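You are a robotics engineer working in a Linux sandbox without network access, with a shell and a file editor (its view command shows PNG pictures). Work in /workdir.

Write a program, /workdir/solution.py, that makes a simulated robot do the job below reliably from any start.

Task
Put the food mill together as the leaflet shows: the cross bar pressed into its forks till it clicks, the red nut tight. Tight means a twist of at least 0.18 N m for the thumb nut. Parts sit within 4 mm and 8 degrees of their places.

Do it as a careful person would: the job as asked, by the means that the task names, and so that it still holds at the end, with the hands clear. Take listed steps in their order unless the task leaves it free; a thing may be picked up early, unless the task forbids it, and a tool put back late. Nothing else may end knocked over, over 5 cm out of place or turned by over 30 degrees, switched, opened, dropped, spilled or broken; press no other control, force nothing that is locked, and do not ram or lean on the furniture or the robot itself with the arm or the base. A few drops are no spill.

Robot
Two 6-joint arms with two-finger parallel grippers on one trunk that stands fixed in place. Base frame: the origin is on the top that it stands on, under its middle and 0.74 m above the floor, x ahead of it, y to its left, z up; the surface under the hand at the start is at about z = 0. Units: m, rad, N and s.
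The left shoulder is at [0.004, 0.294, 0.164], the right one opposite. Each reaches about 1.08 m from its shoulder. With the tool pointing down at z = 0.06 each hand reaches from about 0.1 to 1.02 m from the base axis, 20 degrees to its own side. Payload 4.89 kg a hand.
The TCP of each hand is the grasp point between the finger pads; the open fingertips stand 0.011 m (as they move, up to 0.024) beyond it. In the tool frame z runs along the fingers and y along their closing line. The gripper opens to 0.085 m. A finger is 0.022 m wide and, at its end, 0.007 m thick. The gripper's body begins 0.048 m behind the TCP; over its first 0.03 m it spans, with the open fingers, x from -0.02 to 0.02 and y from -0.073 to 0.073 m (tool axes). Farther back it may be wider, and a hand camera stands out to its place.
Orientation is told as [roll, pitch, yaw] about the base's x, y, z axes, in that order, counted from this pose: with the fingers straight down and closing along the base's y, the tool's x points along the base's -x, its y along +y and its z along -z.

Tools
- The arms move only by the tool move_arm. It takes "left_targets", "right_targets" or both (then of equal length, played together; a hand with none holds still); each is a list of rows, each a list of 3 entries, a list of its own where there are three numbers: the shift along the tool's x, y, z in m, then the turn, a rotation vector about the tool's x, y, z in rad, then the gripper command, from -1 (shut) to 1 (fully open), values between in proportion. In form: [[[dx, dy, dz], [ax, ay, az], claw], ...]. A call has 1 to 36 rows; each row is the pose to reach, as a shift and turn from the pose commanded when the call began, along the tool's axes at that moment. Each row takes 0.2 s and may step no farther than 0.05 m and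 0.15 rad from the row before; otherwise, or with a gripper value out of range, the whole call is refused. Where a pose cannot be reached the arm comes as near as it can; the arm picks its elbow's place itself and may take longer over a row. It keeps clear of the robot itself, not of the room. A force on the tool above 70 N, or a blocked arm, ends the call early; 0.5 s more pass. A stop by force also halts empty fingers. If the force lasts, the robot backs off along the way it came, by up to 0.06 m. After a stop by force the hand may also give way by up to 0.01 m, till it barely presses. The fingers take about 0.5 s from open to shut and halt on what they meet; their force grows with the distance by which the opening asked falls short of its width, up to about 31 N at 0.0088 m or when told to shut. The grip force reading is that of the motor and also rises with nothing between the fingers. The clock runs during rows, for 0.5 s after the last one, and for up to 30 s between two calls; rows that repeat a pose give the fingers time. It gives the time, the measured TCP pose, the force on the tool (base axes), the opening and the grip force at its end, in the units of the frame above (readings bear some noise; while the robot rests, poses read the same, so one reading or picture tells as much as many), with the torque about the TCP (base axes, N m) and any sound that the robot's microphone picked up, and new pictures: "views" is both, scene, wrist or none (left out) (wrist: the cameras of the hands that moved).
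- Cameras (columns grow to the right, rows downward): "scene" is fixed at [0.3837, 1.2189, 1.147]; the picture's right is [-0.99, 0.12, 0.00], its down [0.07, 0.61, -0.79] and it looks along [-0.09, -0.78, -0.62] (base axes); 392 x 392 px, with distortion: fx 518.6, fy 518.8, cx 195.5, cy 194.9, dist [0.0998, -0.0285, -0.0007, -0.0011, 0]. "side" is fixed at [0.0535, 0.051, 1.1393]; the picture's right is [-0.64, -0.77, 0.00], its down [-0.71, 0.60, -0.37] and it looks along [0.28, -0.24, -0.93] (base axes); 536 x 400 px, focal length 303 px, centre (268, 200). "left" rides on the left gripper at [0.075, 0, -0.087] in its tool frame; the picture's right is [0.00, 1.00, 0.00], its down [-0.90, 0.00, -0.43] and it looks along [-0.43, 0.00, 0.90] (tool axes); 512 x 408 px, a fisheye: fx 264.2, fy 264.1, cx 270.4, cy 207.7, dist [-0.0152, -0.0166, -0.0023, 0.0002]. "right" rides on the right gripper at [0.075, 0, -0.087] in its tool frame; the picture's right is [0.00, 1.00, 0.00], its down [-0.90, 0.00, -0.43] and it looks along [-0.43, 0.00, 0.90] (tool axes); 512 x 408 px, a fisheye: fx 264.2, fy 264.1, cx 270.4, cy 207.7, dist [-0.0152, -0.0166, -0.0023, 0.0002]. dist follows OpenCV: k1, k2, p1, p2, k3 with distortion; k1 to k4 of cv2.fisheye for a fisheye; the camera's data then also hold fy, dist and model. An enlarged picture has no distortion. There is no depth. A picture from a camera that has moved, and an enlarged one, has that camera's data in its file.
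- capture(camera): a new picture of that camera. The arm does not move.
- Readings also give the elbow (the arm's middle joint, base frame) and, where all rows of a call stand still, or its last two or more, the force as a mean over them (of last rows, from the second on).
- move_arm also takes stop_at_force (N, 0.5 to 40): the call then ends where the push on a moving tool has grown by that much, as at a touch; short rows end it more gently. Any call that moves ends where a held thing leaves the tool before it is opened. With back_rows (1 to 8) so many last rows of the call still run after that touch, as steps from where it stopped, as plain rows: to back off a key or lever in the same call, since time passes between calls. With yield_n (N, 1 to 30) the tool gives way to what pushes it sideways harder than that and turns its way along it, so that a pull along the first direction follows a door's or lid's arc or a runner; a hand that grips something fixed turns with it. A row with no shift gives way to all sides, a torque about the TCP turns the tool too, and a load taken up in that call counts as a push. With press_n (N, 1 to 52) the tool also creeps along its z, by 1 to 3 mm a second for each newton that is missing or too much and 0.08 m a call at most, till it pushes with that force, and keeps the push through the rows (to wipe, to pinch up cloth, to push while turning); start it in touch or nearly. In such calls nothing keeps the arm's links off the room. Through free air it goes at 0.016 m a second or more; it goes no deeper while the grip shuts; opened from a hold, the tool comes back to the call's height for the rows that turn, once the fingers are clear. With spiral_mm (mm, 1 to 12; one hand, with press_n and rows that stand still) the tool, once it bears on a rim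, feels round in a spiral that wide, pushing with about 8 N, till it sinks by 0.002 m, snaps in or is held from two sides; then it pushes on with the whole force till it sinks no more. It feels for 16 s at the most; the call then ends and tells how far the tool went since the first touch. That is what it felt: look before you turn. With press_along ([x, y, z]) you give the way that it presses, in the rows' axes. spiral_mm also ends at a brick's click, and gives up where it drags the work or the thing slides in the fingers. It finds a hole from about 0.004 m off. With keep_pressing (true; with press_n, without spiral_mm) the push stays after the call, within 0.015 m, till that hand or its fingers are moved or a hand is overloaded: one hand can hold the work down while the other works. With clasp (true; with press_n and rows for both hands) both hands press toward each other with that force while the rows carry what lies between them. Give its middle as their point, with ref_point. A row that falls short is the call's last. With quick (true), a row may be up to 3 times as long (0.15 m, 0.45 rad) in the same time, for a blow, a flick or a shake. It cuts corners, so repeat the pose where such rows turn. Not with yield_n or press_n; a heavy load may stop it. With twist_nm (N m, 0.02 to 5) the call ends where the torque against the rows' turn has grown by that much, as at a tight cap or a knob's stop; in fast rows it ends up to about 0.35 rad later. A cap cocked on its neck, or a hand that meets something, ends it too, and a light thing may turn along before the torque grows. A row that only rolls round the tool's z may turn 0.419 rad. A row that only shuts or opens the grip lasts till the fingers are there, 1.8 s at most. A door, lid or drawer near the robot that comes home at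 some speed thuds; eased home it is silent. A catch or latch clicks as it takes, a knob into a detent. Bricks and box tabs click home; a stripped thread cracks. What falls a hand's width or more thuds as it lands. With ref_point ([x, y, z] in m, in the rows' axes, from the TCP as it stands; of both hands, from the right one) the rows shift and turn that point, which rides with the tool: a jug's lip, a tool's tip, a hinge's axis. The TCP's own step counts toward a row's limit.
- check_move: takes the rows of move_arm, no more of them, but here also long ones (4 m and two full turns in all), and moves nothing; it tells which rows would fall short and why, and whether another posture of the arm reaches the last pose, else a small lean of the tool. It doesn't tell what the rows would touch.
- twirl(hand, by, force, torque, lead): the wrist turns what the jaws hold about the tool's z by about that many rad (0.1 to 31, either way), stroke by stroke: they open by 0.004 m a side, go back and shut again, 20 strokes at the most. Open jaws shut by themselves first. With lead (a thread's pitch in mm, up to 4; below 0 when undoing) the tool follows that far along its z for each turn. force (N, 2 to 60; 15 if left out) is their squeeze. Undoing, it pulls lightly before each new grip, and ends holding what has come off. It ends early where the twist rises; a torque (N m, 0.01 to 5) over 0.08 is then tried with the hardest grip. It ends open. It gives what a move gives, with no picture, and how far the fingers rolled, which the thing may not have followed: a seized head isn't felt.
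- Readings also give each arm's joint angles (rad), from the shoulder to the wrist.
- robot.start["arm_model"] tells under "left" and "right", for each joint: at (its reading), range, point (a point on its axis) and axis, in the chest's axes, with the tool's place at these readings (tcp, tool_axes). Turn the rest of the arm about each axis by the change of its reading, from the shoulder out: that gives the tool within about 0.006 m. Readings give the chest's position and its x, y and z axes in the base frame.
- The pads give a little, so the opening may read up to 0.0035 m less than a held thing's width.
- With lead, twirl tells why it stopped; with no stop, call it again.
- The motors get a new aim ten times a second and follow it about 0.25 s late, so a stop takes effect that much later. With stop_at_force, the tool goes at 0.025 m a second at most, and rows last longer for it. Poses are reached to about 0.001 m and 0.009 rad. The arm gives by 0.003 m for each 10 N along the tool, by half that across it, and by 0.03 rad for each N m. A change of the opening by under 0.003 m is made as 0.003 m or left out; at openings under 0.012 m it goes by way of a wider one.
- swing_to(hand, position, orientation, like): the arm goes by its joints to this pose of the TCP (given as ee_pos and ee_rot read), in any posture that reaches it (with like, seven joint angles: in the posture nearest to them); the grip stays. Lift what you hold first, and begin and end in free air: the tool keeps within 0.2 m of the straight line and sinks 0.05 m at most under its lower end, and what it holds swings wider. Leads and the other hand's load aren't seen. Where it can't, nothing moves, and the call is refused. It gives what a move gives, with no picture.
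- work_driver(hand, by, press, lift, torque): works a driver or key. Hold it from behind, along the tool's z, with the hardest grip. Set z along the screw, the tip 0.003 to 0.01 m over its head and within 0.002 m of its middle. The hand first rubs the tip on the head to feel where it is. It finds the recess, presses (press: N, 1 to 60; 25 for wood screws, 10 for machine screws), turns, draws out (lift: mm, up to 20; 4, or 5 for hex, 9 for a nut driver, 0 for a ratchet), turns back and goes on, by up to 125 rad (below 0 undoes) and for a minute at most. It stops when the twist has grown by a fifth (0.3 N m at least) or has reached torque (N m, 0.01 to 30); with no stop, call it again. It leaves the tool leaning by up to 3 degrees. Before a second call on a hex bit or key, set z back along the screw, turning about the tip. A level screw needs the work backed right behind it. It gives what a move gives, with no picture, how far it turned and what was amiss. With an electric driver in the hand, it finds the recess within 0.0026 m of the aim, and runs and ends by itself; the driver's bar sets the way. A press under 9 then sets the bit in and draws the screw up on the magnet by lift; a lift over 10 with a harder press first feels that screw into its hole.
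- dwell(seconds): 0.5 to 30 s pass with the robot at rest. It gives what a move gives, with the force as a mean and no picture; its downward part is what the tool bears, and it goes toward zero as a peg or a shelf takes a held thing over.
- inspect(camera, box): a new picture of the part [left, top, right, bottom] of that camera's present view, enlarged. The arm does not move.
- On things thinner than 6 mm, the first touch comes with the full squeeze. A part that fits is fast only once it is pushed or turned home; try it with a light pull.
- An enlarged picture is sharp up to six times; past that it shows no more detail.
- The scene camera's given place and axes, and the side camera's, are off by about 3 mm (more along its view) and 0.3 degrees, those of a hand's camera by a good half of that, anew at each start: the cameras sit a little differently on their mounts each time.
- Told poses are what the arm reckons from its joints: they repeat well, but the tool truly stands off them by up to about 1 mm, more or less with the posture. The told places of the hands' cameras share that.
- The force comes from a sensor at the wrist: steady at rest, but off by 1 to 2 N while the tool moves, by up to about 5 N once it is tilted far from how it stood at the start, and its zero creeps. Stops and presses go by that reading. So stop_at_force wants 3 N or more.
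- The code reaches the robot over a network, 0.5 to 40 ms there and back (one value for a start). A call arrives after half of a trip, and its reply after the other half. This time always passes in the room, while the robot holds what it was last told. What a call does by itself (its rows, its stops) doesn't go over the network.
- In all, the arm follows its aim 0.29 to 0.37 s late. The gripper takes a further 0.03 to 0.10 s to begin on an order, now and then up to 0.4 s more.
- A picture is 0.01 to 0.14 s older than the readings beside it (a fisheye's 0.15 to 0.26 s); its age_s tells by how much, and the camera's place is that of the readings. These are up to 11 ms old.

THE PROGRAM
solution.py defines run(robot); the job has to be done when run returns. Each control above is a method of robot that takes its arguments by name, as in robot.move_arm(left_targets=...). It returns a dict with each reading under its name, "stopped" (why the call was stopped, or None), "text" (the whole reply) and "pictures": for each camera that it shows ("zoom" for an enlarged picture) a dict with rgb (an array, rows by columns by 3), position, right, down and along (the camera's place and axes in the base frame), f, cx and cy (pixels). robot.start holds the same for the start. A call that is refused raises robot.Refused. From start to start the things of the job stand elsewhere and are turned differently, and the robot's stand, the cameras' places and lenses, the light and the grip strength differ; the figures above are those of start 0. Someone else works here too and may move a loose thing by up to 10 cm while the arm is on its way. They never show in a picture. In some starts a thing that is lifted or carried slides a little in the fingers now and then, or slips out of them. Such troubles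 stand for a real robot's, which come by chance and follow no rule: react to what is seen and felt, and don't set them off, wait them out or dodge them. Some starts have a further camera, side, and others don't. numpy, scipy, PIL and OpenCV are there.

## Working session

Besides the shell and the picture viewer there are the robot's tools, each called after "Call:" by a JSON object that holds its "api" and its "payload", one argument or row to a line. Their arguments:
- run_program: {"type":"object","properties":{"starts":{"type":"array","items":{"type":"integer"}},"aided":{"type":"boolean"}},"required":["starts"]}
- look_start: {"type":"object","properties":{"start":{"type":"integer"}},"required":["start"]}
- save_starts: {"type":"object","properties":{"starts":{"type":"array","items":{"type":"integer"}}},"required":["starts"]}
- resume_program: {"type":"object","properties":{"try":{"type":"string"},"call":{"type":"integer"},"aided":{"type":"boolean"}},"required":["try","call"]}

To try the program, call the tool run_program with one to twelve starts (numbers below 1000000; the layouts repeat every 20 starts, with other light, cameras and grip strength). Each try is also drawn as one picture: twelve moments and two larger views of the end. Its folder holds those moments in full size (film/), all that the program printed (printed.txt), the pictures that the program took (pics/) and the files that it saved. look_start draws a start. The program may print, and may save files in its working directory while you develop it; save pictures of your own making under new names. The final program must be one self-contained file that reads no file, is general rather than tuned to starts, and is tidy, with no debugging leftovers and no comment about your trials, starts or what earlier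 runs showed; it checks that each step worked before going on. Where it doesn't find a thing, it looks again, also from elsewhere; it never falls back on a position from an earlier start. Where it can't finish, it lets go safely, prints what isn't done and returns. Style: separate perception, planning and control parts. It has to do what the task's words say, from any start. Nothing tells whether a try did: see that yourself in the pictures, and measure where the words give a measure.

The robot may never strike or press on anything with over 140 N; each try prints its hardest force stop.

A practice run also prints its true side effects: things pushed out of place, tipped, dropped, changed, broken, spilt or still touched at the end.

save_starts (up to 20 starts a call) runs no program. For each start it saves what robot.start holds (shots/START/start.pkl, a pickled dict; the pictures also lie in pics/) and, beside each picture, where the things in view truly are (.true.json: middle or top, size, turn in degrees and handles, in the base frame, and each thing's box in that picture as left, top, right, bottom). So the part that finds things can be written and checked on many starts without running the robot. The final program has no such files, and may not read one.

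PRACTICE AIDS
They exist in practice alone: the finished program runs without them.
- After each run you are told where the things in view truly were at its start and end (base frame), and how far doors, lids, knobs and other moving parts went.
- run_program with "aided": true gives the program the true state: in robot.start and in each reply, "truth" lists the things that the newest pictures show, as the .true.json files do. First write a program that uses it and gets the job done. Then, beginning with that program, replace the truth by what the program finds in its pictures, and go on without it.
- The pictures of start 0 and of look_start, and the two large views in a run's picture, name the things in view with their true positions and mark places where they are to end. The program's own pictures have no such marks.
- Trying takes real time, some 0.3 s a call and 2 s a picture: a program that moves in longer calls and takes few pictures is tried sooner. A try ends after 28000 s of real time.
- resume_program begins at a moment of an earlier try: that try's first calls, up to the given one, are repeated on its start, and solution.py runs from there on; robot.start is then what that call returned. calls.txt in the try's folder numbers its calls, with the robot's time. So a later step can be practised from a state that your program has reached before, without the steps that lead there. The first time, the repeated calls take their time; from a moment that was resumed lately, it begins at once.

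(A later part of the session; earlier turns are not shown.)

```bash
cd /workdir; wc -l src/*; cut -c1-230 runs/022_start1/log.txt | awk '/> mount disc/{f=1} f' | head -150
```

```text
  211 src/a_geometry.py
   40 src/b1_hand.py
   78 src/b2_parts.py
  225 src/c1_view.py
  139 src/c2_find.py
  124 src/c3_scene.py
   70 src/d1_kinematics.py
  160 src/d2_room.py
  236 src/d3_plans.py
   99 src/e_control.py
  361 src/f_job.py
 1743 total
> mount disc
  plan disc left direct True rest [ 0.  -0.1] tilt 0 grip [ 0.  0. 30.] 0.2s
> take disc
c36 t104 move r n16  p=[ 488.4 -286.   350.2] F=[-0.1  0.   0. ] open=85.1 right joints allow a turn about the tool's z of: [2.967, -2.967]
c37 t105 move l n3  p=[488.1 286.5 350. ] F=[ 0.  -0.9  0.4] open=23.9 left joints allow a turn about the tool's z of: [2.967, -2.967]
c38 t110 move l n19  p=[255.7 -99.3 110.8] F=[0.2 0.3 0.5] open=23.9 left joints allow a turn about the tool's z of: [4.014, -2.094]
  fit33 disc v[12, 13] sup 0.92 n880 p=[ 257.8 -100.7   -0.5] r=[-0.   0.   3.7] | d p=[ 2.1 -1.2 -0.5] r=[-0.   0.   3.7]
  fit34 nut v[12] sup 0.89 n106 p=[202.2  86.5  -0.2] r=[-0.   0.   0.3] | d p=[ 1.5 -1.2 -0.2] r=[-0.   0.   0.2]
c41 t112 move l n3  p=[ 257.3 -100.9  110.9] F=[ 0.  -0.1  0.6] open=23.9 left joints allow a turn about the tool's z of: [4.014, -1.92]
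c42 t115 move l n8 {'stop_at_force': 5} p=[ 258.3 -100.8   64.5] F=[-0.7 -0.5  0.9] open=23.9 left joints allow a turn about the tool's z of: [4.014, -1.92]
  fit35 disc v[14, 15] sup 0.90 n872 p=[ 257.9 -100.7   -0.5] r=[-0.   0.   4.4] | d p=[ 0.1 -0.  -0.5] r=[-0.   0.   0.7]
c45 t116 move l n3  p=[ 258.2 -100.9   64.5] F=[-0.4 -0.2  1. ] open=23.9 left joints allow a turn about the tool's z of: [4.014, -1.92]
c46 t119 move l n8 {'stop_at_force': 5} p=[ 257.9 -100.5   28.9] F=[0.1 0.  0.6] open=23.9 left joints allow a turn about the tool's z of: [4.014, -1.92]
c47 t121 move l n3  p=[ 257.9 -100.4   29. ] F=[0.1 0.2 0.9] open=9.9 left joints allow a turn about the tool's z of: [4.014, -1.92]
c48 t122 move l n3  p=[ 258.1 -100.4   55. ] F=[ 0.  -0.1 -1.2] open=9.9 left joints allow a turn about the tool's z of: [4.014, -1.92]
> insert
> aim
c49 t127 move l n19  p=[430.4 179.1 178.5] F=[ 0.  -0.5 -0.4] open=9.7 left joints allow a turn about the tool's z of: [4.363, -1.571]
  fit36 disc v[16, 17] sup 0.81 n614 p=[429.7 179.  146.1] r=[-0.2  0.  63.2] | d p=[0.3 0.6 2.4] r=[ 0.2 -0.1 -0.7]
  fit37 bowl v[16] sup 0.83 n365 p=[399.1 115.7  -0.5] r=[0.1 0.  2.8] | d p=[-0.2 -0.5  0.1] r=[0.  0.  0.1]
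c52 t129 move l n5  p=[400.3 115.8 167. ] F=[ 0.1  0.7 -0.5] open=9.7 left joints allow a turn about the tool's z of: [4.538, -1.396]
c53 t135 move l n21 {'stop_at_force': 4} p=[400.6 115.5  75.9] F=[-0.2 -0.3  0.9] open=9.7 left joints allow a turn about the tool's z of: [4.538, -1.396]
c54 t137 move l n3  p=[400.7 115.5  75.9] F=[ 0.1 -0.2  0.1] open=23.9 left joints allow a turn about the tool's z of: [4.538, -1.396]
c55 t138 move l n5  p=[400.3 115.6 156.1] F=[ 0.  -0.4  0. ] open=23.9 left joints allow a turn about the tool's z of: [4.538, -1.396]
> sits disc left
  fit38 bowl v[18] sup 0.83 n348 p=[399.1 116.4  -0.3] r=[0.1 0.  3. ] | d p=[0.1 0.7 0.2] r=[-0.  -0.   0.2]
  fit39 disc v[18, 19] sup 0.79 n905 p=[397.9 114.9  46.4] r=[-1.  -1.  62.8] | d p=[-1.2  0.7  2.4] r=[-1.3 -0.3  0. ]
## The disc doesn't sit right.
  plan disc left direct True rest [ 0.  -0.1] tilt 0 grip [ 0.  0. 30.] 0.4s
> take disc
c58 t144 move l n22  p=[397.4 115.1 155.9] F=[-0.1 -0.1 -0.2] open=23.9 left joints allow a turn about the tool's z of: [2.269, -3.665]
c59 t148 move l n13  p=[395.7 116.  156.8] F=[ 0.2 -0.3 -0.2] open=23.9 left joints allow a turn about the tool's z of: [1.047, -4.887]
  fit40 disc v[20, 21] sup 0.20 n464 p=[390.8 113.4   0.3] r=[-0.   0.  62.9] | d p=[-4.6  5.6  0.3] r=[-0.   0.   0.2]
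  fit41 disc v[20, 21] sup 0.84 n910 p=[401.1 116.6  46.7] r=[ 0.5 -0.6 64.4] | d p=[ 3.  -2.1  0.2] r=[ 1.4 -0.4  1.6]
  fit42 stand v[20] sup 0.92 n245 p=[484.7 -97.7  -0.1] r=[ 0.  -0.   0.1] | d p=[ 2.2  0.1 -0.1] r=[ 0.  -0.  -0.1]
c62 t150 move l n3  p=[400.3 115.2 156.9] F=[-0.5  0.  -0.3] open=23.9 left joints allow a turn about the tool's z of: [1.222, -4.887]
c63 t153 move l n8 {'stop_at_force': 5} p=[401.6 115.5 111.9] F=[-0.5 -0.1  0.4] open=23.9 left joints allow a turn about the tool's z of: [1.222, -4.887]
  fit43 disc v[22, 23] sup 0.27 n408 p=[397.5 116.1   0.4] r=[-0.   0.  64.6] | d p=[-2.   3.   0.4] r=[-0.   0.   0.2]
  fit44 disc v[22, 23] sup 0.83 n866 p=[400.8 116.4  45.2] r=[-0.9 -0.5 65. ] | d p=[-0.3  0.2 -1.5] r=[-1.1  0.8  0.6]
c66 t155 move l n3  p=[399.6 116.7 112. ] F=[-0.2 -0.2  0.6] open=23.9 left joints allow a turn about the tool's z of: [1.222, -4.887]
c67 t158 move l n8 {'stop_at_force': 5} p=[400.3 117.   74.7] F=[ 0.1 -0.2  0.3] open=23.9 left joints allow a turn about the tool's z of: [1.222, -4.887]
c68 t159 move l n3  p=[400.3 117.1  74.8] F=[-0.3  0.   1.1] open=9.9 left joints allow a turn about the tool's z of: [1.222, -4.887]
c69 t160 move l n3  p=[400.2 117.1  99.9] F=[-0.1  0.2 -0.7] open=9.9 left joints allow a turn about the tool's z of: [1.222, -4.887]
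> insert
> aim
c70 t163 move l n10  p=[367.4  54.1 179.6] F=[ 0.3 -0.1 -0.6] open=9.9 left joints allow a turn about the tool's z of: [1.571, -4.363]
  fit45 disc v[24, 25] sup 0.89 n600 p=[367.   52.6 148.4] r=[ 0.3  0.4 77.6] | d p=[-1.4  0.4  1.2] r=[ 0.4 -0.2  0.3]
  fit46 bowl v[24] sup 0.81 n367 p=[399.3 116.   -0.3] r=[0.1 0.  2.9] | d p=[ 0.1 -0.4 -0. ] r=[ 0.   0.  -0.1]
c73 t165 move l n5  p=[399.3 117.6 166.5] F=[-0.4  0.  -0.9] open=9.9 left joints allow a turn about the tool's z of: [1.396, -4.538]
c74 t172 move l n21 {'stop_at_force': 4} p=[399.8 117.4  74.9] F=[ 0.3 -0.1  0.5] open=9.9 left joints allow a turn about the tool's z of: [1.396, -4.538] | stopped in row 21 (left hand): the force on the tool changed by as much a
c75 t173 move l n3  p=[399.8 117.4  74.9] F=[ 0.1 -0.1  0.4] open=23.7 left joints allow a turn about the tool's z of: [1.396, -4.538]
c76 t175 move l n5  p=[399.8 117.6 155.1] F=[-0.1  0.2  0. ] open=23.7 left joints allow a turn about the tool's z of: [1.396, -4.538]
> sits disc left
  fit47 bowl v[26] sup 0.80 n305 p=[399.4 115.4  -0.3] r=[0.1 0.  2.9] | d p=[ 0.1 -0.7  0. ] r=[0.  0.  0.1]
  fit48 disc v[26, 27] sup 0.89 n885 p=[399.5 116.2  44. ] r=[-0.  -0.2 78. ] | d p=[ 0.2 -0.2  0. ] r=[-0.1 -0.1  0. ]
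## Done: fit the sieve disc.
> mount paddle
  plan paddle right direct True rest [ 0.  -0.1] tilt 0 grip [ 0.  0. 80.] 0.6s
> take paddle
c79 t181 move l n21  p=[488.3 285.8 350.4] F=[-0.1 -0.6 -0.2] open=23.7 left joints allow a turn about the tool's z of: [2.967, -2.967]
c80 t183 move r n3  p=[ 488.4 -286.   350.2] F=[-0.3 -0.2  0.1] open=25.5 right joints allow a turn about the tool's z of: [2.967, -2.967]
c81 t185 move r n10  p=[ 328.7 -264.3  159.1] F=[ 0.4 -0.2  0.3] open=25.5 right joints allow a turn about the tool's z of: [3.316, -2.618]
  fit49 paddle v[28, 29] sup 0.86 n789 p=[ 330.5 -265.2   -1.4] r=[ 0.1  0.1 22.8] | d p=[ 0.9 -1.9 -1.4] r=[ 0.1  0.1 -0.1]
  fit50 paddle v[28, 29] sup 0.85 n788 p=[ 330.5 -265.2   -2. ] r=[ 0.1  0.3 22.8] | d p=[ 1.  -1.8 -0.7] r=[ 0.2  0.3 -0.1]
c84 t187 move r n3  p=[ 331.1 -264.8  158.1] F=[ 0.3 -0.3  0.3] open=25.5 right joints allow a turn about the tool's z of: [3.316, -2.618]
c85 t190 move r n8 {'stop_at_force': 5} p=[ 331.1 -264.8  114.4] F=[-0.1  0.   0.7] open=25.5 right joints allow a turn about the tool's z of: [3.316, -2.618]
  fit51 paddle v[30, 31] sup 0.88 n764 p=[ 330.7 -265.3   -1.5] r=[ 0.1  0.1 22.8] | d p=[ 0.1 -0.1 -1.5] r=[0.1 0.1 0. ]
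  fit52 paddle v[30, 31] sup 0.87 n761 p=[ 330.7 -265.3   -2.3] r=[ 0.   0.6 23. ] | d p=[ 0.1 -0.1 -0.9] r=[0.  0.4 0.1]
c88 t192 move r n3  p=[ 330.6 -266.   114.3] F=[-0.1 -0.3  0.4] open=25.5 right joints allow a turn about the tool's z of: [3.316, -2.618]
c89 t195 move r n8 {'stop_at_force': 5} p=[ 330.8 -265.5   78. ] F=[0.2 0.  0.5] open=25.5 right joints allow a turn about the tool's z of: [3.316, -2.618]
c90 t197 move r n3  p=[ 330.8 -265.4   78. ] F=[ 0.1 -0.2  0.7] open=12.4 right joints allow a turn about the tool's z of: [3.316, -2.618]
c91 t198 move r n3  p=[ 330.6 -265.5  103.2] F=[ 0.  -0.5 -1.5] open=12.4 right joints allow a turn about the tool's z of: [3.316, -2.618]
> insert
> aim
c92 t202 move r n17  p=[420.5 112.2 229.5] F=[ 0.2 -0.6 -1.1] open=12.4 right joints allow a turn about the tool's z of: [3.491, -2.443]
  fit53 paddle v[32, 33] sup 0.81 n909 p=[420.8 112.  149.4] r=[-0.8  0.4 77.3] | d p=[-0.8  0.1  0.1] r=[0.2 0.5 0.1]
  fit54 bowl v[32] sup 0.87 n369 p=[399.1 116.4  -0.5] r=[0.1 0.  2.9] | d p=[-0.3  1.  -0.2] r=[-0. -0. -0.]
  fit55 disc v[32, 34] sup 0.80 n433 p=[398.7 117.5  43.7] r=[ 0.  -0.2 78. ] | d p=[ 0.2  0.6 -0.1] r=[ 0. -0. -0.]
c96 t204 move r n3  p=[398.7 115.9 215.1] F=[ 0.1 -0.3 -0.9] open=12.4 right joints allow a turn about the tool's z of: [3.491, -2.443]
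c97 t211 move r n21 {'stop_at_force': 4} p=[398.6 117.1 126.1] F=[ 0.3 -0.3 -0.8] open=12.4 right joints allow a turn about the tool's z of: [3.491, -2.443]
c98 t212 move r n3  p=[398.6 117.1 126.1] F=[ 0.5 -0.4  0.4] open=26.5 right joints allow a turn about the tool's z of: [3.491, -2.443]
c99 t214 move r n5  p=[398.3 116.3 205.9] F=[ 0.1 -0.2 -0.4] open=26.5 right joints allow a turn about the tool's z of: [3.491, -2.443]
> sits paddle right
  fit56 bowl v[35] sup 0.84 n302 p=[399.3 116.2  -0.4] r=[0.1 0.  3.1] | d p=[ 0.1 -0.2  0.1] r=[ 0.  -0.   0.2]
  fit57 paddle v[35, 36] sup 0.83 n770 p=[398.  118.4  45.2] r=[ 0.   0.2 78.2] | d p=[ 0.9  0.8 -1.8] r=[0.1 0.1 0.2]
## Done: fit the paddle.
> mount bar
  plan bar right direct True rest [-1.5 -0.1] tilt 0 grip [ 0.   0.  26.4] 0.1s
> take bar
c102 t220 move l n22  p=[224.8 838.2 350.9] F=[ 0.5 -0.3 -0.2] open=23.7 left joints allow a turn about the tool's z of: [2.967, -2.967]
c103 t221 move r n3  p=[398.3 116.3 205.7] F=[ 0.3 -0.2 -0.2] open=34.5 right joints allow a turn about the tool's z of: [3.491, -2.443]
c104 t224 move r n11  p=[200.2 232.7 108.5] F=[-0.1  0.   0.8] open=34.5 right joints allow a turn about the tool's z of: [2.793, -2.269]
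  fit58 bar v[37, 38] sup 0.99 n940 p=[201.5 233.8  -0.7] r=[  0.1  -0.  107.4] | d p=[ 0.4 -2.  -0.7] r=[ 0.  -0.1 -0.1]
c107 t226 move r n3  p=[201.6 234.1 108.5] F=[ 0.3 -0.1  0.2] open=34.5 right joints allow a turn about the tool's z of: [2.793, -2.269]
c108 t229 move r n9 {'stop_at_force': 5} p=[201.5 233.5  60.4] F=[ 0.1 -0.2  0.6] open=34.5 right joints allow a turn about the tool's z of: [2.967, -2.269]
  fit59 bar v[39, 40] sup 0.99 n963 p=[201.4 233.6  -0.5] r=[  0.1  -0.1 107.4] | d p=[-0.2  0.1 -0.5] r=[ 0.  -0.1  0. ]
c111 t231 move r n3  p=[201.6 233.5  60.4] F=[-0.2 -0.4  0.7] open=34.5 right joints allow a turn about the tool's z of: [2.967, -2.269]
c112 t234 move r n8 {'stop_at_force': 5} p=[201.1 233.7  26.5] F=[ 0.  -0.3  0.2] open=34.5 right joints allow a turn about the tool's z of: [3.665, -2.269]
c113 t235 move r n3  p=[201.1 233.6  26.6] F=[ 0.  -0.2  0.5] open=20.0 right joints allow a turn about the tool's z of: [3.665, -2.269]
c114 t236 move r n3  p=[201.1 233.3  51.6] F=[ 0.   0.  -0.3] open=0.0 right joints allow a turn about the tool's z of: [2.967, -2.269] | stopped in row 3 (right hand): the held thing left the tool; the commanded pose is now the m
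## Trying again: the right arm didn't get through: stopped in row 3 (right hand): the held thing left the tool; the commanded pose is now the measured one.
> free_hands
c115 t238 move r n5  p=[201.1 233.5 131.7] F=[ 0.2  0.1 -0.3] open=0.0 right joints allow a turn about the tool's z of: [2.967, -2.269]
> survey
c116 t243 move r n22  p=[ 498.6 -197.4  324.5] F=[0.2 0.3 0.1] open=0.0 right joints allow a turn about the tool's z of: [3.142, -2.793]
c117 t245 move r n6  p=[ 488.  -286.6  350.7] F=[0.3 0.3 0. ] open=0.0 right joints allow a turn about the tool's z of: [2.967, -2.967]
c118 t246 move l n3  p=[224.8 838.2 350.9] F=[ 0.3 -0.4  0. ] open=85.1 left joints allow a turn about the tool's z of: [2.967, -2.967]
c119 t252 move l n22  p=[434.  295.3 384.5] F=[ 0.8  0.9 -0.9] open=85.1 left joints allow a turn about the tool's z of: [3.316, -2.618]
c120 t254 move l n10  p=[280.4 120.9 400.5] F=[ 1.1  0.5 -0.6] open=85.1 left joints allow a turn about the tool's z of: [3.491, -2.443]
c122 t258 move l n17  p=[361.1 358.7 420.6] F=[-0.3 -0.4  0.1] open=85.1 left joints allow a turn about the tool's z of: [4.189, -1.745]
c124 t262 move l n17  p=[329.9 340.3 419.8] F=[ 0.7  0.7 -0.6] open=85.1 left joints allow a turn about the tool's z of: [2.793, -3.142]
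c126 t265 move l n8  p=[487.8 285.9 349.8] F=[-0.7  0.1  0.1] open=85.1 left joints allow a turn about the tool's z of: [2.967, -2.967]
c127 t267 move r n3  p=[ 488.1 -286.6  350.6] F=[0.3 0.3 0.4] open=85.1 right joints allow a turn about the tool's z of: [2.967, -2.967]
c128 t269 move r n11  p=[ 279.8 -120.7  400.3] F=[ 0.  -0.7 -0.3] open=85.1 right joints allow a turn about the tool's z of: [2.443, -3.491]
c130 t274 move r n17  p=[ 360.5 -358.7  420. ] F=[ 0.   0.3 -0.1] open=85.1 right joints allow a turn about the tool's z of: [1.745, -4.189]
c132 t278 move r n17  p=[ 330.4 -340.1  420. ] F=[ 0.5 -0.9 -0.3] open=85.1 right joints allow a turn about the tool's z of: [3.142, -2.793]
  fit60 bowl v[41, 42, 43, 44, 45, 46] sup 0.78 n1704 p=[398.9 115.9  -0. ] r=[-0.   0.1  3. ] | d p=[ 0.3 -0.5 -0. ] r=[-0.   0.1  0. ]
  fit61 bowl v[41, 42, 43, 44, 45, 46] sup 0.33 n1640 p=[425.3 121.9  -0.3] r=[ 0.  -0.  13.1] | d p=[-4.1  1.2 -0.3] r=[ 0.  -0.  -1.9]
  fit62 bowl v[41, 42, 43, 44, 45, 46] sup 0.29 n1677 p=[375.9 111.9   0.1] r=[-0.   0.1 -4.8] | d p=[5.7 4.4 0.1] r=[-0.   0.1  1.2]
  fit63 stand v[41, 42, 43, 44, 45, 46] sup 0.93 n1928 p=[483.7 -99.   -0.3] r=[-0.   0.1  0.2] | d p=[ 0.7  1.  -0.3] r=[-0.   0.1  0.2]
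  fit64 stand v[41, 42, 43, 44, 45, 46] sup 0.28 n1990 p=[451.2 -99.1   0. ] r=[-0.   0.   0.1] | d p=[1.2 0.9 0. ] r=[-0.   0.   0.1]
  fit65 stand v[41, 42, 43, 44, 45, 46] sup 0.66 n1940 p=[471.4 -99.4   0.7] r=[-0.7  2.5  0.6] | d p=[21.4  0.6  0.7] r=[-0.7  2.5  0.6]
  fit66 stand v[41, 42, 43, 44, 45, 46] sup 0.33 n1981 p=[483.5 -74.   -0.2] r=[0.  0.  0.5] | d p=[ 0.5 -4.  -0.2] r=[0.  0.  0.5]
  fit67 stand v[41, 42, 43, 44, 45, 46] sup 0.47 n1886 p=[483.8 -83.7  -1. ] r=[-0.   0.8  0.6] | d p=[  0.8 -13.7  -1. ] r=[-0.   0.8  0.6]
  fit68 crank v[41, 42, 43, 44, 45, 46] sup 0.81 n1308 p=[402.7 382.5  -0.5] r=[-0.  -0.  -3.9] | d p=[-1.2 -0.5 -0.5] r=[-0.  -0.   1.1]
  fit69 crank v[41, 42, 43, 44, 45, 46] sup 0.46 n387 p=[136.8 825.7   0.2] r=[ -0.    0.  103.9] | d p=[1.  3.5 0.2] r=[-0.   0.  -1.1]
  fit70 crank v[41, 42, 43, 44, 45, 46] sup 0.48 n411 p=[135.2 821.4  -5.6] r=[ 1.1  2.9 99.1] | d p=[-2.8  6.1 -5.6] r=[ 2.6  0.8 -5.9]
  fit71 crank v[41, 42, 43, 44, 45, 46] sup 0.24 n1583 p=[222.6 155.9  -0.2] r=[ -0.   -0.  164.4] | d p=[-0.6  4.  -0.2] r=[-0.  -0.  -0.6]
  fit72 crank v[41, 42, 43, 44, 45, 46] sup 0.36 n1509 p=[222.4 156.2 -13.7] r=[ -2.3  -6.2 164.6] | d p=[ -0.3   3.8 -13.7] r=[-4.4  1.  -0.2]
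  fit73 bar v[41, 42, 43, 44, 45, 46] sup 0.94 n2462 p=[196.2 233.1  -0.6] r=[ -0.   -0.  108.2] | d p=[ 1.6  2.3 -0.6] r=[-0.   0.   0.2]
  fit74 bar v[41, 42, 43, 44, 45, 46] sup 0.70 n2490 p=[206.5 201.9  -1.2] r=[  0.   -0.  108.2] | d p=[-0.6 -0.7 -1.2] r=[-0.  -0.  -5.8]
  fit75 bar v[41, 42, 43, 44, 45, 46] sup 0.70 n2490 p=[205.7 204.3  -2.3] r=[  0.8  -0.  108.2] | d p=[ 1.9 -0.9 -2.3] r=[ 0.3 -0.6 -5.8]
  fit76 bar v[41, 42, 43, 44, 45, 46] sup 0.18 n719 p=[367.7 103.8  -0. ] r=[ -0.    0.  136.6] | d p=[ 0.1 -1.  -0. ] r=[0.  0.  2.6]
  fit77 bar v[41, 42, 43, 44, 45, 46] sup 0.34 n785 p=[367.7  95.4  -3.7] r=[  1.5  -4.2 132.1] | d p=[-6.   5.  -3.7] r=[-2.6 -2.4 -1.8]
  fit78 nut v[41, 42, 43, 44, 45, 46] sup 0.85 n530 p=[202.2  87.6  -0.5] r=[-0.   0.   0.4] | d p=[ 0.2 -1.4 -0.5] r=[-0.   0.   0.4]
  plan bar left direct True rest [ 0.  -0.1] tilt 12 grip [-3.3  0.  28.1] 0.2s
> take bar
c134 t299 move r n8  p=[ 487.8 -285.6  349.9] F=[-0.4 -0.2  0.2] open=85.1 right joints allow a turn about the tool's z of: [2.967, -2.967]
c135 t301 move l n3  p=[488.3 286.3 349.8] F=[-0.1 -0.4  0.2] open=34.0 left joints allow a turn about the tool's z of: [2.967, -2.967]
c136 t304 move l n14  p=[202.5 215.2 105. ] F=[ 0.5 -0.7 -0.3] open=34.5 left joints allow a turn about the tool's z of: [2.269, -3.665]
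  fit79 bar v[47, 48] sup 0.99 n919 p=[197.8 233.2  -0.5] r=[  0.1  -0.  108.3] | d p=[-0.4 -1.5 -0.5] r=[ 0.  -0.1  0. ]
c139 t306 move l n3  p=[204.3 214.1 104.6] F=[ 0.3 -0.2 -0.2] open=34.5 left joints allow a turn about the tool's z of: [2.269, -3.665]
c140 t309 move l n8 {'stop_at_force': 5} p=[201.1 223.   62.2] F=[ 0.1 -0.1 -0.2] open=34.0 left joints allow a turn about the tool's z of: [2.269, -3.665]
  fit80 bar v[49, 50] sup 0.99 n925 p=[197.9 233.   -0.3] r=[ -0.    0.  108.2] | d p=[-0.3 -0.  -0.3] r=[ 0.  0. -0.]
c143 t311 move l n3  p=[201.1 223.   62.3] F=[ 0.5 -0.5 -0.1] open=34.0 left joints allow a turn about the tool's z of: [2.269, -3.665]
c144 t314 move l n8 {'stop_at_force': 5} p=[198.9 229.9  27.8] F=[ 0.3 -0.1 -0.1] open=34.0 left joints allow a turn about the tool's z of: [2.269, -3.665]
c145 t315 move l n3  p=[198.8 229.9  27.8] F=[ 0.3 -0.4 -0.2] open=20.0 left joints allow a turn about the tool's z of: [2.269, -3.665]
c146 t316 move l n3  p=[198.7 229.9  52.2] F=[ 0.  -0.6 -2. ] open=20.0 left joints allow a turn about the tool's z of: [2.269, -3.665]
> insert
> aim
```

```bash
cd /workdir; ls; wc -l src/*.py dev/debug.py; cat dev/build.sh; cat dev/debug.py
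```

```text
__pycache__
dev
pics
runs
shots
solution.py
src
start0
  211 src/a_geometry.py
   40 src/b1_hand.py
   78 src/b2_parts.py
  225 src/c1_view.py
  139 src/c2_find.py
  124 src/c3_scene.py
   70 src/d1_kinematics.py
  160 src/d2_room.py
  236 src/d3_plans.py
   99 src/e_control.py
  361 src/f_job.py
   56 dev/debug.py
 1799 total
cd /workdir; cat src/[a-f]*.py > solution.py; if [ "$1" != final ]; then cat dev/debug.py >> solution.py; fi; python -m py_compile solution.py && wc -l solution.py


# ---- development hooks ----
import pickle as _pk, time as _tm
np.set_printoptions(precision=1,suppress=True,linewidth=200)
_LOG=open('log.txt','w'); _N=[0]; _CALLS=[0]
def _log(*a): print(*a,file=_LOG,flush=True)
_print=print
def print(*a,**k):
    _print(*a,**k)
    if 'file' not in k: _print('##',*a,file=_LOG,flush=True)
def _pr(T): return 'p=%s r=%s'%(T[:3,3]*1e3,np.degrees(rotvec_of(T)))
_NAME={id(s):n for n,s in SHAPES.items()}
_VIEWS={}
def _vid(v):
    if not hasattr(v,'vid'):
        v.vid=len(_VIEWS); _VIEWS[v.vid]=1
        _pk.dump(dict(png=cv2.imencode('.png',v.rgb,[cv2.IMWRITE_PNG_COMPRESSION,1])[1],**{k:getattr(v,k) for k in('focal','middle','fisheye','told','hand','mount','links')},opening=v.opening),open('v%03d.pkl'%v.vid,'wb'))
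    return v.vid
_vinit=View.__init__
def _vi(self,picture,hand,opening,mount,links):
    _vinit(self,picture,hand,opening,mount,links); self.opening=opening; _vid(self)
View.__init__=_vi
_FITS=open('fits.pkl','wb')
_fit=fit
def fit(shape,guess,views,spread,blockers=(),frame=None):
    r=_fit(shape,guess,views,spread,blockers,frame); _N[0]+=1; F=guess if frame is None else frame
    n=_NAME.get(id(shape),'?')
    _log('  fit%d %s v%s sup %.2f n%d %s | d %s'%(_N[0],n,[_vid(v) for v in views],r.support,r.count,_pr(r.pose),_pr(inverse(F)@r.pose@inverse(guess)@F)))
    _pk.dump(dict(n=_N[0],name=n,guess=guess,views=[_vid(v) for v in views],mounts=[v.mount for v in views],spread=spread,blockers=[(_NAME.get(id(s)),T) for s,T in blockers],frame=frame,pose=r.pose,support=r.support),_FITS); _FITS.flush()
    return r
_call=Arms.call
def _c(self,control,**kw):
    r=_call(self,control,**kw); _CALLS[0]+=1
    if control in('capture','inspect'): return r
    side=kw.get('hand') or ('left' if 'left_targets' in kw else 'right')
    extra=[l for l in r['text'].split('\n') if l and not l.startswith(('left_','right_','chest','time'))]
    rows=kw.get(side+'_targets',[])
    _log('c%d t%.0f %s %s n%d %s p=%s F=%s open=%.1f %s'%(_CALLS[0],r['time'],control[:4],side[0],len(rows),{k:v for k,v in kw.items() if 'targets' not in k and k not in('press_along','hand')} or '',np.array(r[side+'_ee_pos'])*1e3,np.array(r[side+'_ft_force']),r[side+'_opening']*1e3,' | '.join(extra)[:330]))
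    if 'truth' in r and r['truth']!=getattr(self,'_tr',None): self._tr=r['truth']
    return r
Arms.call=_c
def _wrap(cls,name):
    f=getattr(cls,name)
    def g(self,*a,**k):
        _log('>',name,*[x for x in a if isinstance(x,str)]); t=_tm.time()
        return f(self,*a,**k)
    setattr(cls,name,g)
for _n in 'survey calibrate_camera take set_down aim insert sits mount free_hands click_bar tighten_nut'.split():
    if hasattr(Job,_n): _wrap(Job,_n)
_pt=plan_transfer
def plan_transfer(*a):
    t=_tm.time(); b=_pt(*a); _log('  plan',a[1],b.side,'direct',b.direct,'rest',b.rest[:2],'tilt %.0f'%np.degrees(np.arcsin(b.grip.pose[2,0])),'grip',b.grip.pose[:3,3]*1e3,'%.1fs'%(_tm.time()-t)); return b
_cal=calibrate
def calibrate(*a):
    m,T=_cal(*a); _log('  mount',_pr(inverse(pose(CAMERA_PLACE))@m@pose(CAMERA_PLACE)),'bowl',_pr(T),len(a[2])); return m,T
```

```bash
cd /workdir; cat src/f_job.py
```

```text
# =============================================================================
# The job
# =============================================================================

SURVEY = [((0.28, 0.12, 0.4), 0, 14), ((0.36, 0.36, 0.42), 90, 10), ((0.33, 0.34, 0.42), 0, 10)]
FURTHER_LOOKOUTS = [((0.36, y, 0.33), yaw, tilt) for y in (0.15, 0.4, -0.1, 0.55) for yaw, tilt in ((150, -5), (-60, 10), (0, -15))]
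CLOSE_UPS = {"disc": ((0, 0, 0.003), 0.07), "paddle": ((0, 0, 0.03), 0.075), "bar": ((0, 0, 0.01), 0.04),
             "crank": ((0, 0.033, 0.015), 0.058), "nut": ((0, 0, 0.012), 0.025)}
HOSTS = {"paddle": "disc", "bar": "paddle", "crank": "paddle", "nut": "paddle"}
NUT_TORQUE, THREAD_PITCH_MM, TIGHT_NUT_SEAT, CLICKED_BAR_SEAT = 0.27, 1.0, 0.146, 0.116


class Moved(Trouble):
    """Something is no longer where the plan had it."""


class Job:
    def __init__(self, robot):
        self.arms, self.scene = Arms(robot), Scene()
        self.held = None

    # ---- getting about and looking ----

    def room(self):
        return Room(dict(self.scene.things), self.scene.walls, {side: self.arms.joints(side) for side in SIDES},
                    {side: self.arms.opening(side) for side in SIDES})

    def go(self, side, goal):
        if distance(self.arms.tool(side), goal) < 0.003 and angle_between(self.arms.tool(side), goal) < 0.02:
            return
        load = None
        if self.held and self.held[0] == side:
            load = apply(inverse(self.held[2].pose), SHAPES[self.held[1]].cloud)
        self.arms.follow(side, self.room().route(side, goal, load))

    def rest(self, side, posture=REST_POSTURES[0]):
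        self.go(side, skeleton(side, posture)[0][0])

    def make_way_for(self, side, posture):
        try:
            self.rest(other(side), posture)
        except Trouble:
            self.rest(side)
            self.rest(other(side), posture)

    def look(self, side, *spots):
        return self.arms.look(side, self.room().links(side), spots)

    def close_up(self, name, T=None):
        point, radius = CLOSE_UPS[name]
        return apply(self.scene.things[name] if T is None else T, point), radius

    def lookouts(self, table):
        """Bring each hand in turn to these poses (given for the left one), yielding its wide view."""
        for side, sign in SIDES.items():
            self.make_way_for(side, REST_POSTURES[0])
            self.arms.set_fingers(side, FULLY_OPEN)
            for position, yaw, tilt in table:
                goal = tool_pose(np.array(position) * (1, sign, 1), sign * rad(yaw), rad(tilt))
                if (self.room().least_gaps(side, [goal], FULLY_OPEN) > (0, 0.02, 0)).all():
                    self.go(side, goal)
                    yield self.look(side)[0]

    def survey(self, needed):
        """Find every loose thing anew, looking from further places while a needed one is missing."""
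        views = list(self.lookouts(SURVEY))
        missing = self.scene.find_all([name for name in PATTERNS if name not in self.scene.fitted], views)
        if set(missing) & set(needed):
            for view in self.lookouts(FURTHER_LOOKOUTS):
                views.append(view)
                missing = self.scene.find_all(missing, views[-3:])
                if not set(missing) & set(needed):
                    break
        for name in missing:
            self.scene.things.pop(name, None)
            if name in needed:
                raise Trouble(f"the {name} is nowhere to be seen")

    def begin(self):
        for side, sign in SIDES.items():
            T = self.arms.tool(side)
            self.arms.go_straight(side, rise(0.42 - T[2, 3]) @ T)
            self.arms.go_straight(side, tool_pose((0.33, 0.34 * sign, 0.42)))
        self.survey(["bowl", "leaflet"])
        for side in SIDES:
            self.calibrate_camera(side)

    def calibrate_camera(self, side):
        """Learn how the camera sits on its mount, from the bowl seen with the hand turned several ways."""
        self.make_way_for(side, REST_POSTURES[0])
        for _ in range(3):
            views, before = [], self.scene.things["bowl"]
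            for goal in plan_lookouts(self.room(), side, apply(before, 0.08 * Z), 3, 0.15):
                self.go(side, goal)
                views += self.look(side)
            if not views:
                return
            mount, T = calibrate(SHAPES["bowl"], before, views)
            for view in views:
                view.mount = mount
            if all(judge(SHAPES["bowl"], T, [view], []).support > SEEN_WELL for view in views):
                self.arms.mounts[side] = mount
                self.scene.put("bowl", T)
                return
            if not self.scene.track("bowl", views[-1:]):
                self.survey(["bowl"])

    def review(self, name, views):
        """Bring the scene up to date from close views of a loose thing."""
        before = dict(self.scene.things)
        lost = [name] * (not self.scene.track(name, views)) + self.scene.strays(views[0], name)
        if lost:
            raise Trouble(f"the {lost[0]} is gone from its place")
        for thing, T in before.items():
            if distance(T, self.scene.things[thing]) > 0.015:
                raise Moved(f"the {thing} has moved")

    # ---- handling a part ----

    def take(self, name, plan):
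        side, grip, things = plan.side, plan.grip, self.scene.things
        self.make_way_for(side, plan.rest)
        self.arms.set_fingers(side, grip.wide)
        self.go(side, things[name] @ grip.pose @ rise(-LOOK_BACK))
        for back in (0.035, 0):
            self.review(name, self.look(side, self.close_up(name)))
            if pick_strain(self.room(), side, name, things[name], grip) == np.inf:
                raise Moved(f"the {name} needs another grip")
            hold = things[name] @ grip.pose
            self.arms.go_straight(side, hold @ rise(-distance(hold, self.arms.tool(side))))
            if not self.arms.feel_to(side, hold @ rise(-back)):
                raise Trouble(f"the fingers met something on the way to the {name}")
        if abs(self.arms.set_fingers(side, 0) - grip.width) > 0.003:
            self.let_go(side, grip.wide)
            raise Trouble(f"the fingers missed the {name}")
        self.held = side, name, grip
        del things[name]
        self.arms.go_straight(side, lift_way(self.arms.tool(side))[-1])

    def let_go(self, side, opening):
        self.arms.set_fingers(side, opening)
        self.held = None
        self.draw_back(side)

    def draw_back(self, side):
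        """Take the hand out along its own axis, as far as is free."""
        T, opening = self.arms.tool(side), self.arms.opening(side)
        for back in (LOOK_BACK, 0.06, 0.04, 0.02):
            gaps = self.room().least_gaps(side, [T @ rise(-back)], opening)
            if gaps[0] > -0.002:
                return self.arms.go_straight(side, T @ rise(-back))

    def check_hold(self, views):
        """See how the held part lies in the fingers now."""
        side, name, grip = self.held
        found = self.scene.in_hand(name, views, grip.pose) if self.arms.holds_something(side) else None
        if found is None:
            raise Trouble(f"the {name} isn't in the fingers as it was")
        self.held = side, name, Grip(found, grip.width)
        return self.held[2]

    def held_close_up(self):
        side, name, grip = self.held
        return self.close_up(name, self.arms.tool(side) @ inverse(grip.pose))

    def set_down(self):
        """Leave the held part on a free spot of the table."""
        side, name, grip = self.held
        T = plan_set_down(self.room(), side, name, grip)
        self.go(side, rise(0.035) @ T @ grip.pose)
        grip = self.check_hold(self.look(side, self.held_close_up()))
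        self.arms.go_straight(side, rise(0.015) @ T @ grip.pose)
        self.arms.feel_to(side, rise(-0.001) @ T @ grip.pose, 0.016, 4)
        self.scene.put(name, T)
        self.let_go(side, grip.wide)

    def seat_of(self, name):
        """Where a part belongs: the disc and the bar go by the bowl, the others by the part under them."""
        things, height = self.scene.things, PARTS[name].seat
        if name in ("disc", "bar"):
            return upright(things["bowl"], height)
        host = things[HOSTS[name]]
        return upright(host @ rise(SHAPES[HOSTS[name]].points[:, 2].max()), height)

    def way_in(self, name, T):
        """The part's poses from its entry height down to its seat T; the bar follows the shaft at first."""
        part = PARTS[name]
        if name != "bar":
            return [rise(part.entry - part.seat) @ T, rise(min(0.03, part.entry - part.seat - 0.001)) @ T, T]
        paddle = self.scene.things["paddle"]
        on_shaft = [pose(apply(paddle, (z - paddle[2, 3]) * Z) - T[:3, 3]) @ T for z in (part.entry, 0.162, 0.13)]
        return on_shaft + [rise(0.007) @ T, T]

    def aim(self):
        """Hold the part over the bowl and measure both. Returns the tool's way in."""
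        side, name, grip = self.held
        options = placings(self.room(), side, name, self.seat_of(name), grip, self.arms.tool(side))
        if not options:
            raise Trouble(f"this grip doesn't bring the {name} to its seat")
        T, host = options[0][1], HOSTS.get(name)
        top = self.scene.things[host] @ rise(SHAPES[host].points[:, 2].max()) if host else T
        self.go(side, plan_hover(self.room(), side, name, T, grip, apply(top, lathe([(0.005, 0), (0.006, -0.02)], 6))))
        views = self.look(side, self.held_close_up(), *[(apply(top, -0.012 * Z), 0.025)] * bool(host))
        grip, before = self.check_hold(views[:2]), self.scene.things["bowl"]
        load = [(SHAPES[name], views[0].hand @ inverse(grip.pose))]
        if not self.scene.measure_bowl(views[:1], load) and not self.scene.track("bowl", views[:1]):
            raise Trouble("the bowl is gone from its place")
        if distance(before, self.scene.things["bowl"]) > 0.008:
            return None
        if host and not self.scene.measure_fitted(host, views[::2], self.play_of(host), load):
            raise Trouble(f"the {host} doesn't show where it was fitted")
        seat = self.seat_of(name)
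        yaw = yaw_of(T) - yaw_of(seat)
        if name in ("bar", "crank"):
            yaw -= wrap(yaw, rad(PARTS[name].symmetry))
        return [T @ grip.pose for T in self.way_in(name, seat @ turn(Z, yaw))]

    def play_of(self, name):
        """How far a fitted part may lie off where it was last seen."""
        lean = 0.005 if name == "disc" else 0.012 if "bar" in self.scene.fitted else 0.025
        return 0.001, 0.001, 0.0004, lean, lean, 0.001 if name == "disc" else 0.1

    def insert(self):
        """Set the held part on its seat and let go."""
        for _ in range(4):
            way = self.aim()
            if way is None:
                continue
            side, name, grip = self.held
            self.arms.go_straight(side, way[0])
            slow = [T for A, B in zip(way[1:], way[2:]) for T in between(A, B, 0.002)]
            self.arms.feel(side, between(way[0], way[1]) + slow + [rise(-0.001) @ way[-1]], 4)
            if self.arms.tool(side)[2, 3] > way[-1][2, 3] + 0.002:
                self.arms.press(side, 8, spiral_mm=3)
            if self.arms.tool(side)[2, 3] < way[-1][2, 3] + 0.002:
                self.scene.put(name, way[-1] @ inverse(grip.pose))
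                return self.let_go(side, grip.wide), side
            self.arms.go_straight(side, rise(way[0][2, 3] - self.arms.tool(side)[2, 3]) @ self.arms.tool(side))
        raise Trouble(f"the {self.held[1]} doesn't go in")

    def sits(self, name, side, height):
        """Look whether a part sits on the bowl's axis, level and at this height."""
        views = self.look(side, self.close_up(name))
        if not self.scene.measure_bowl(views[:1]):
            raise Trouble("the bowl is gone from its place")
        yaw = {"disc": 0.001, "nut": 0.15}.get(name, 0.06)
        if not self.scene.measure_fitted(name, views, (0.002, 0.002, 0.002, 0.04, 0.04, yaw)):
            return False
        T = inverse(self.scene.things["bowl"]) @ self.scene.things[name]
        return np.hypot(T[0, 3], T[1, 3]) < 0.0035 and abs(T[2, 3] - height) < 0.0025 and lean_of(T) < rad(6.5)

    def mount(self, name):
        """Bring a part to its seat, by way of a free spot if need be."""
        failed = []
        for _ in range(8):
            try:
                if name not in self.scene.things:
                    self.survey(["bowl", name])
                plan = plan_transfer(self.room(), name, self.seat_of(name), failed)
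                failed.append((plan.side, self.scene.things[name] @ plan.grip.pose))
                self.take(name, plan)
                if not plan.direct:
                    self.set_down()
                    continue
                self.insert()
                if self.sits(name, plan.side, PARTS[name].seat):
                    self.scene.fitted.append(name)
                    return
                print(f"The {name} doesn't sit right.")
            except Moved as change:
                print(f"Planning anew: {change}.")
                failed.pop()
            except Trouble as trouble:
                print(f"Trying again: {trouble}.")
                self.free_hands()
                self.survey(["bowl", name])
        raise Trouble(f"the {name} could not be fitted")

    def free_hands(self):
        """Put down what is held and draw the hands back."""
        if self.held and self.arms.holds_something(self.held[0]):
            self.set_down()
        self.held = None
        for side in SIDES:
            if self.arms.tool(side)[2, 3] < 0.22:
                self.draw_back(side)

    # ---- making the parts fast ----

    def click_bar(self):
        """Press the bar home with a fingertip on either side of the shaft."""
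        opening = 0.03
        for _ in range(3):
            bar = upright(self.scene.things["bar"], PARTS["bar"].seat + 0.01 + tip_reach(opening))
            side, posture, T = plan_upright_work(self.room().without("bar"), [bar @ tool_pose(0 * Z, rad(a)) for a in (90, 270)], opening)
            touch = inverse(self.scene.things["bar"]) @ T
            self.make_way_for(side, posture)
            self.arms.set_fingers(side, opening)
            self.go(side, T @ rise(-0.06))
            if not self.sits("bar", side, PARTS["bar"].seat - 0.001):
                raise Trouble("the bar doesn't lie in its forks")
            T = upright(self.scene.things["bar"], PARTS["bar"].seat) @ inverse(upright(bar, PARTS["bar"].seat)) @ T
            self.arms.go_straight(side, rise(0.025) @ T)
            self.arms.feel_to(side, rise(-0.004) @ T, 0.012)
            clicked = any(self.arms.press(side, force) for force in (20, 35, 50))
            self.draw_back(side)
            if self.sits("bar", side, CLICKED_BAR_SEAT) and clicked:
                return
        raise Trouble("the bar didn't click")

    def tighten_nut(self):
        """Screw the nut down while the other hand keeps the crank from turning along."""
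        side, grip, azimuth, tilt = plan_tightening(self.room())
        holder, things = other(side), self.scene.things
        self.make_way_for(holder, REST_POSTURES[0])
        self.arms.set_fingers(holder, 0)
        stop = stop_pose(things["bowl"][:3, 3], azimuth, tilt)
        self.go(holder, stop @ rise(-0.07))
        if not self.arms.feel_to(holder, stop):
            raise Trouble("the hand met something on its way to the crank")
        self.arms.set_fingers(side, 0.04)
        self.go(side, things["nut"] @ grip @ rise(-0.06))
        if not self.sits("nut", side, PARTS["nut"].seat):
            raise Trouble("the nut isn't on its thread")
        hold = pose(things["nut"][:3, 3] - apply(self.arms.tool(side), inverse(grip)[:3, 3])) @ self.arms.tool(side)
        self.arms.go_straight(side, rise(0.03) @ hold)
        if not self.arms.feel_to(side, hold):
            raise Trouble("the fingers met something on the way to the nut")
        tight = any(self.arms.screw(side, NUT_TORQUE, THREAD_PITCH_MM) for _ in range(6))
        self.let_go(side, 0.045)
        self.arms.go_straight(holder, self.arms.tool(holder) @ rise(-0.07))
        things["nut"] = upright(things["nut"], TIGHT_NUT_SEAT)
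        things["crank"] = pose(things["crank"][:3, 3], (azimuth - rad(77)) * Z)
        if not (self.sits("nut", side, TIGHT_NUT_SEAT) and tight):
            raise Trouble("the nut didn't come tight")


def run(robot):
    job = Job(robot)
    steps = [("find the parts", job.begin),
             ("fit the sieve disc", lambda: job.mount("disc")),
             ("fit the paddle", lambda: job.mount("paddle")),
             ("fit the cross bar", lambda: job.mount("bar")),
             ("click the cross bar home", job.click_bar),
             ("fit the crank", lambda: job.mount("crank")),
             ("fit the thumb nut", lambda: job.mount("nut")),
             ("tighten the thumb nut", job.tighten_nut)]
    try:
        while steps:
            steps[0][1]()
            print(f"Done: {steps.pop(0)[0]}.")
    except Trouble as trouble:
        print(f"Stopping: {trouble}. Not done: {'; '.join(name for name, _ in steps)}.")
    try:
        job.free_hands()
        for side in SIDES:
            job.rest(side)
    except Trouble as trouble:
        print(f"The hands may not be clear: {trouble}.")
```

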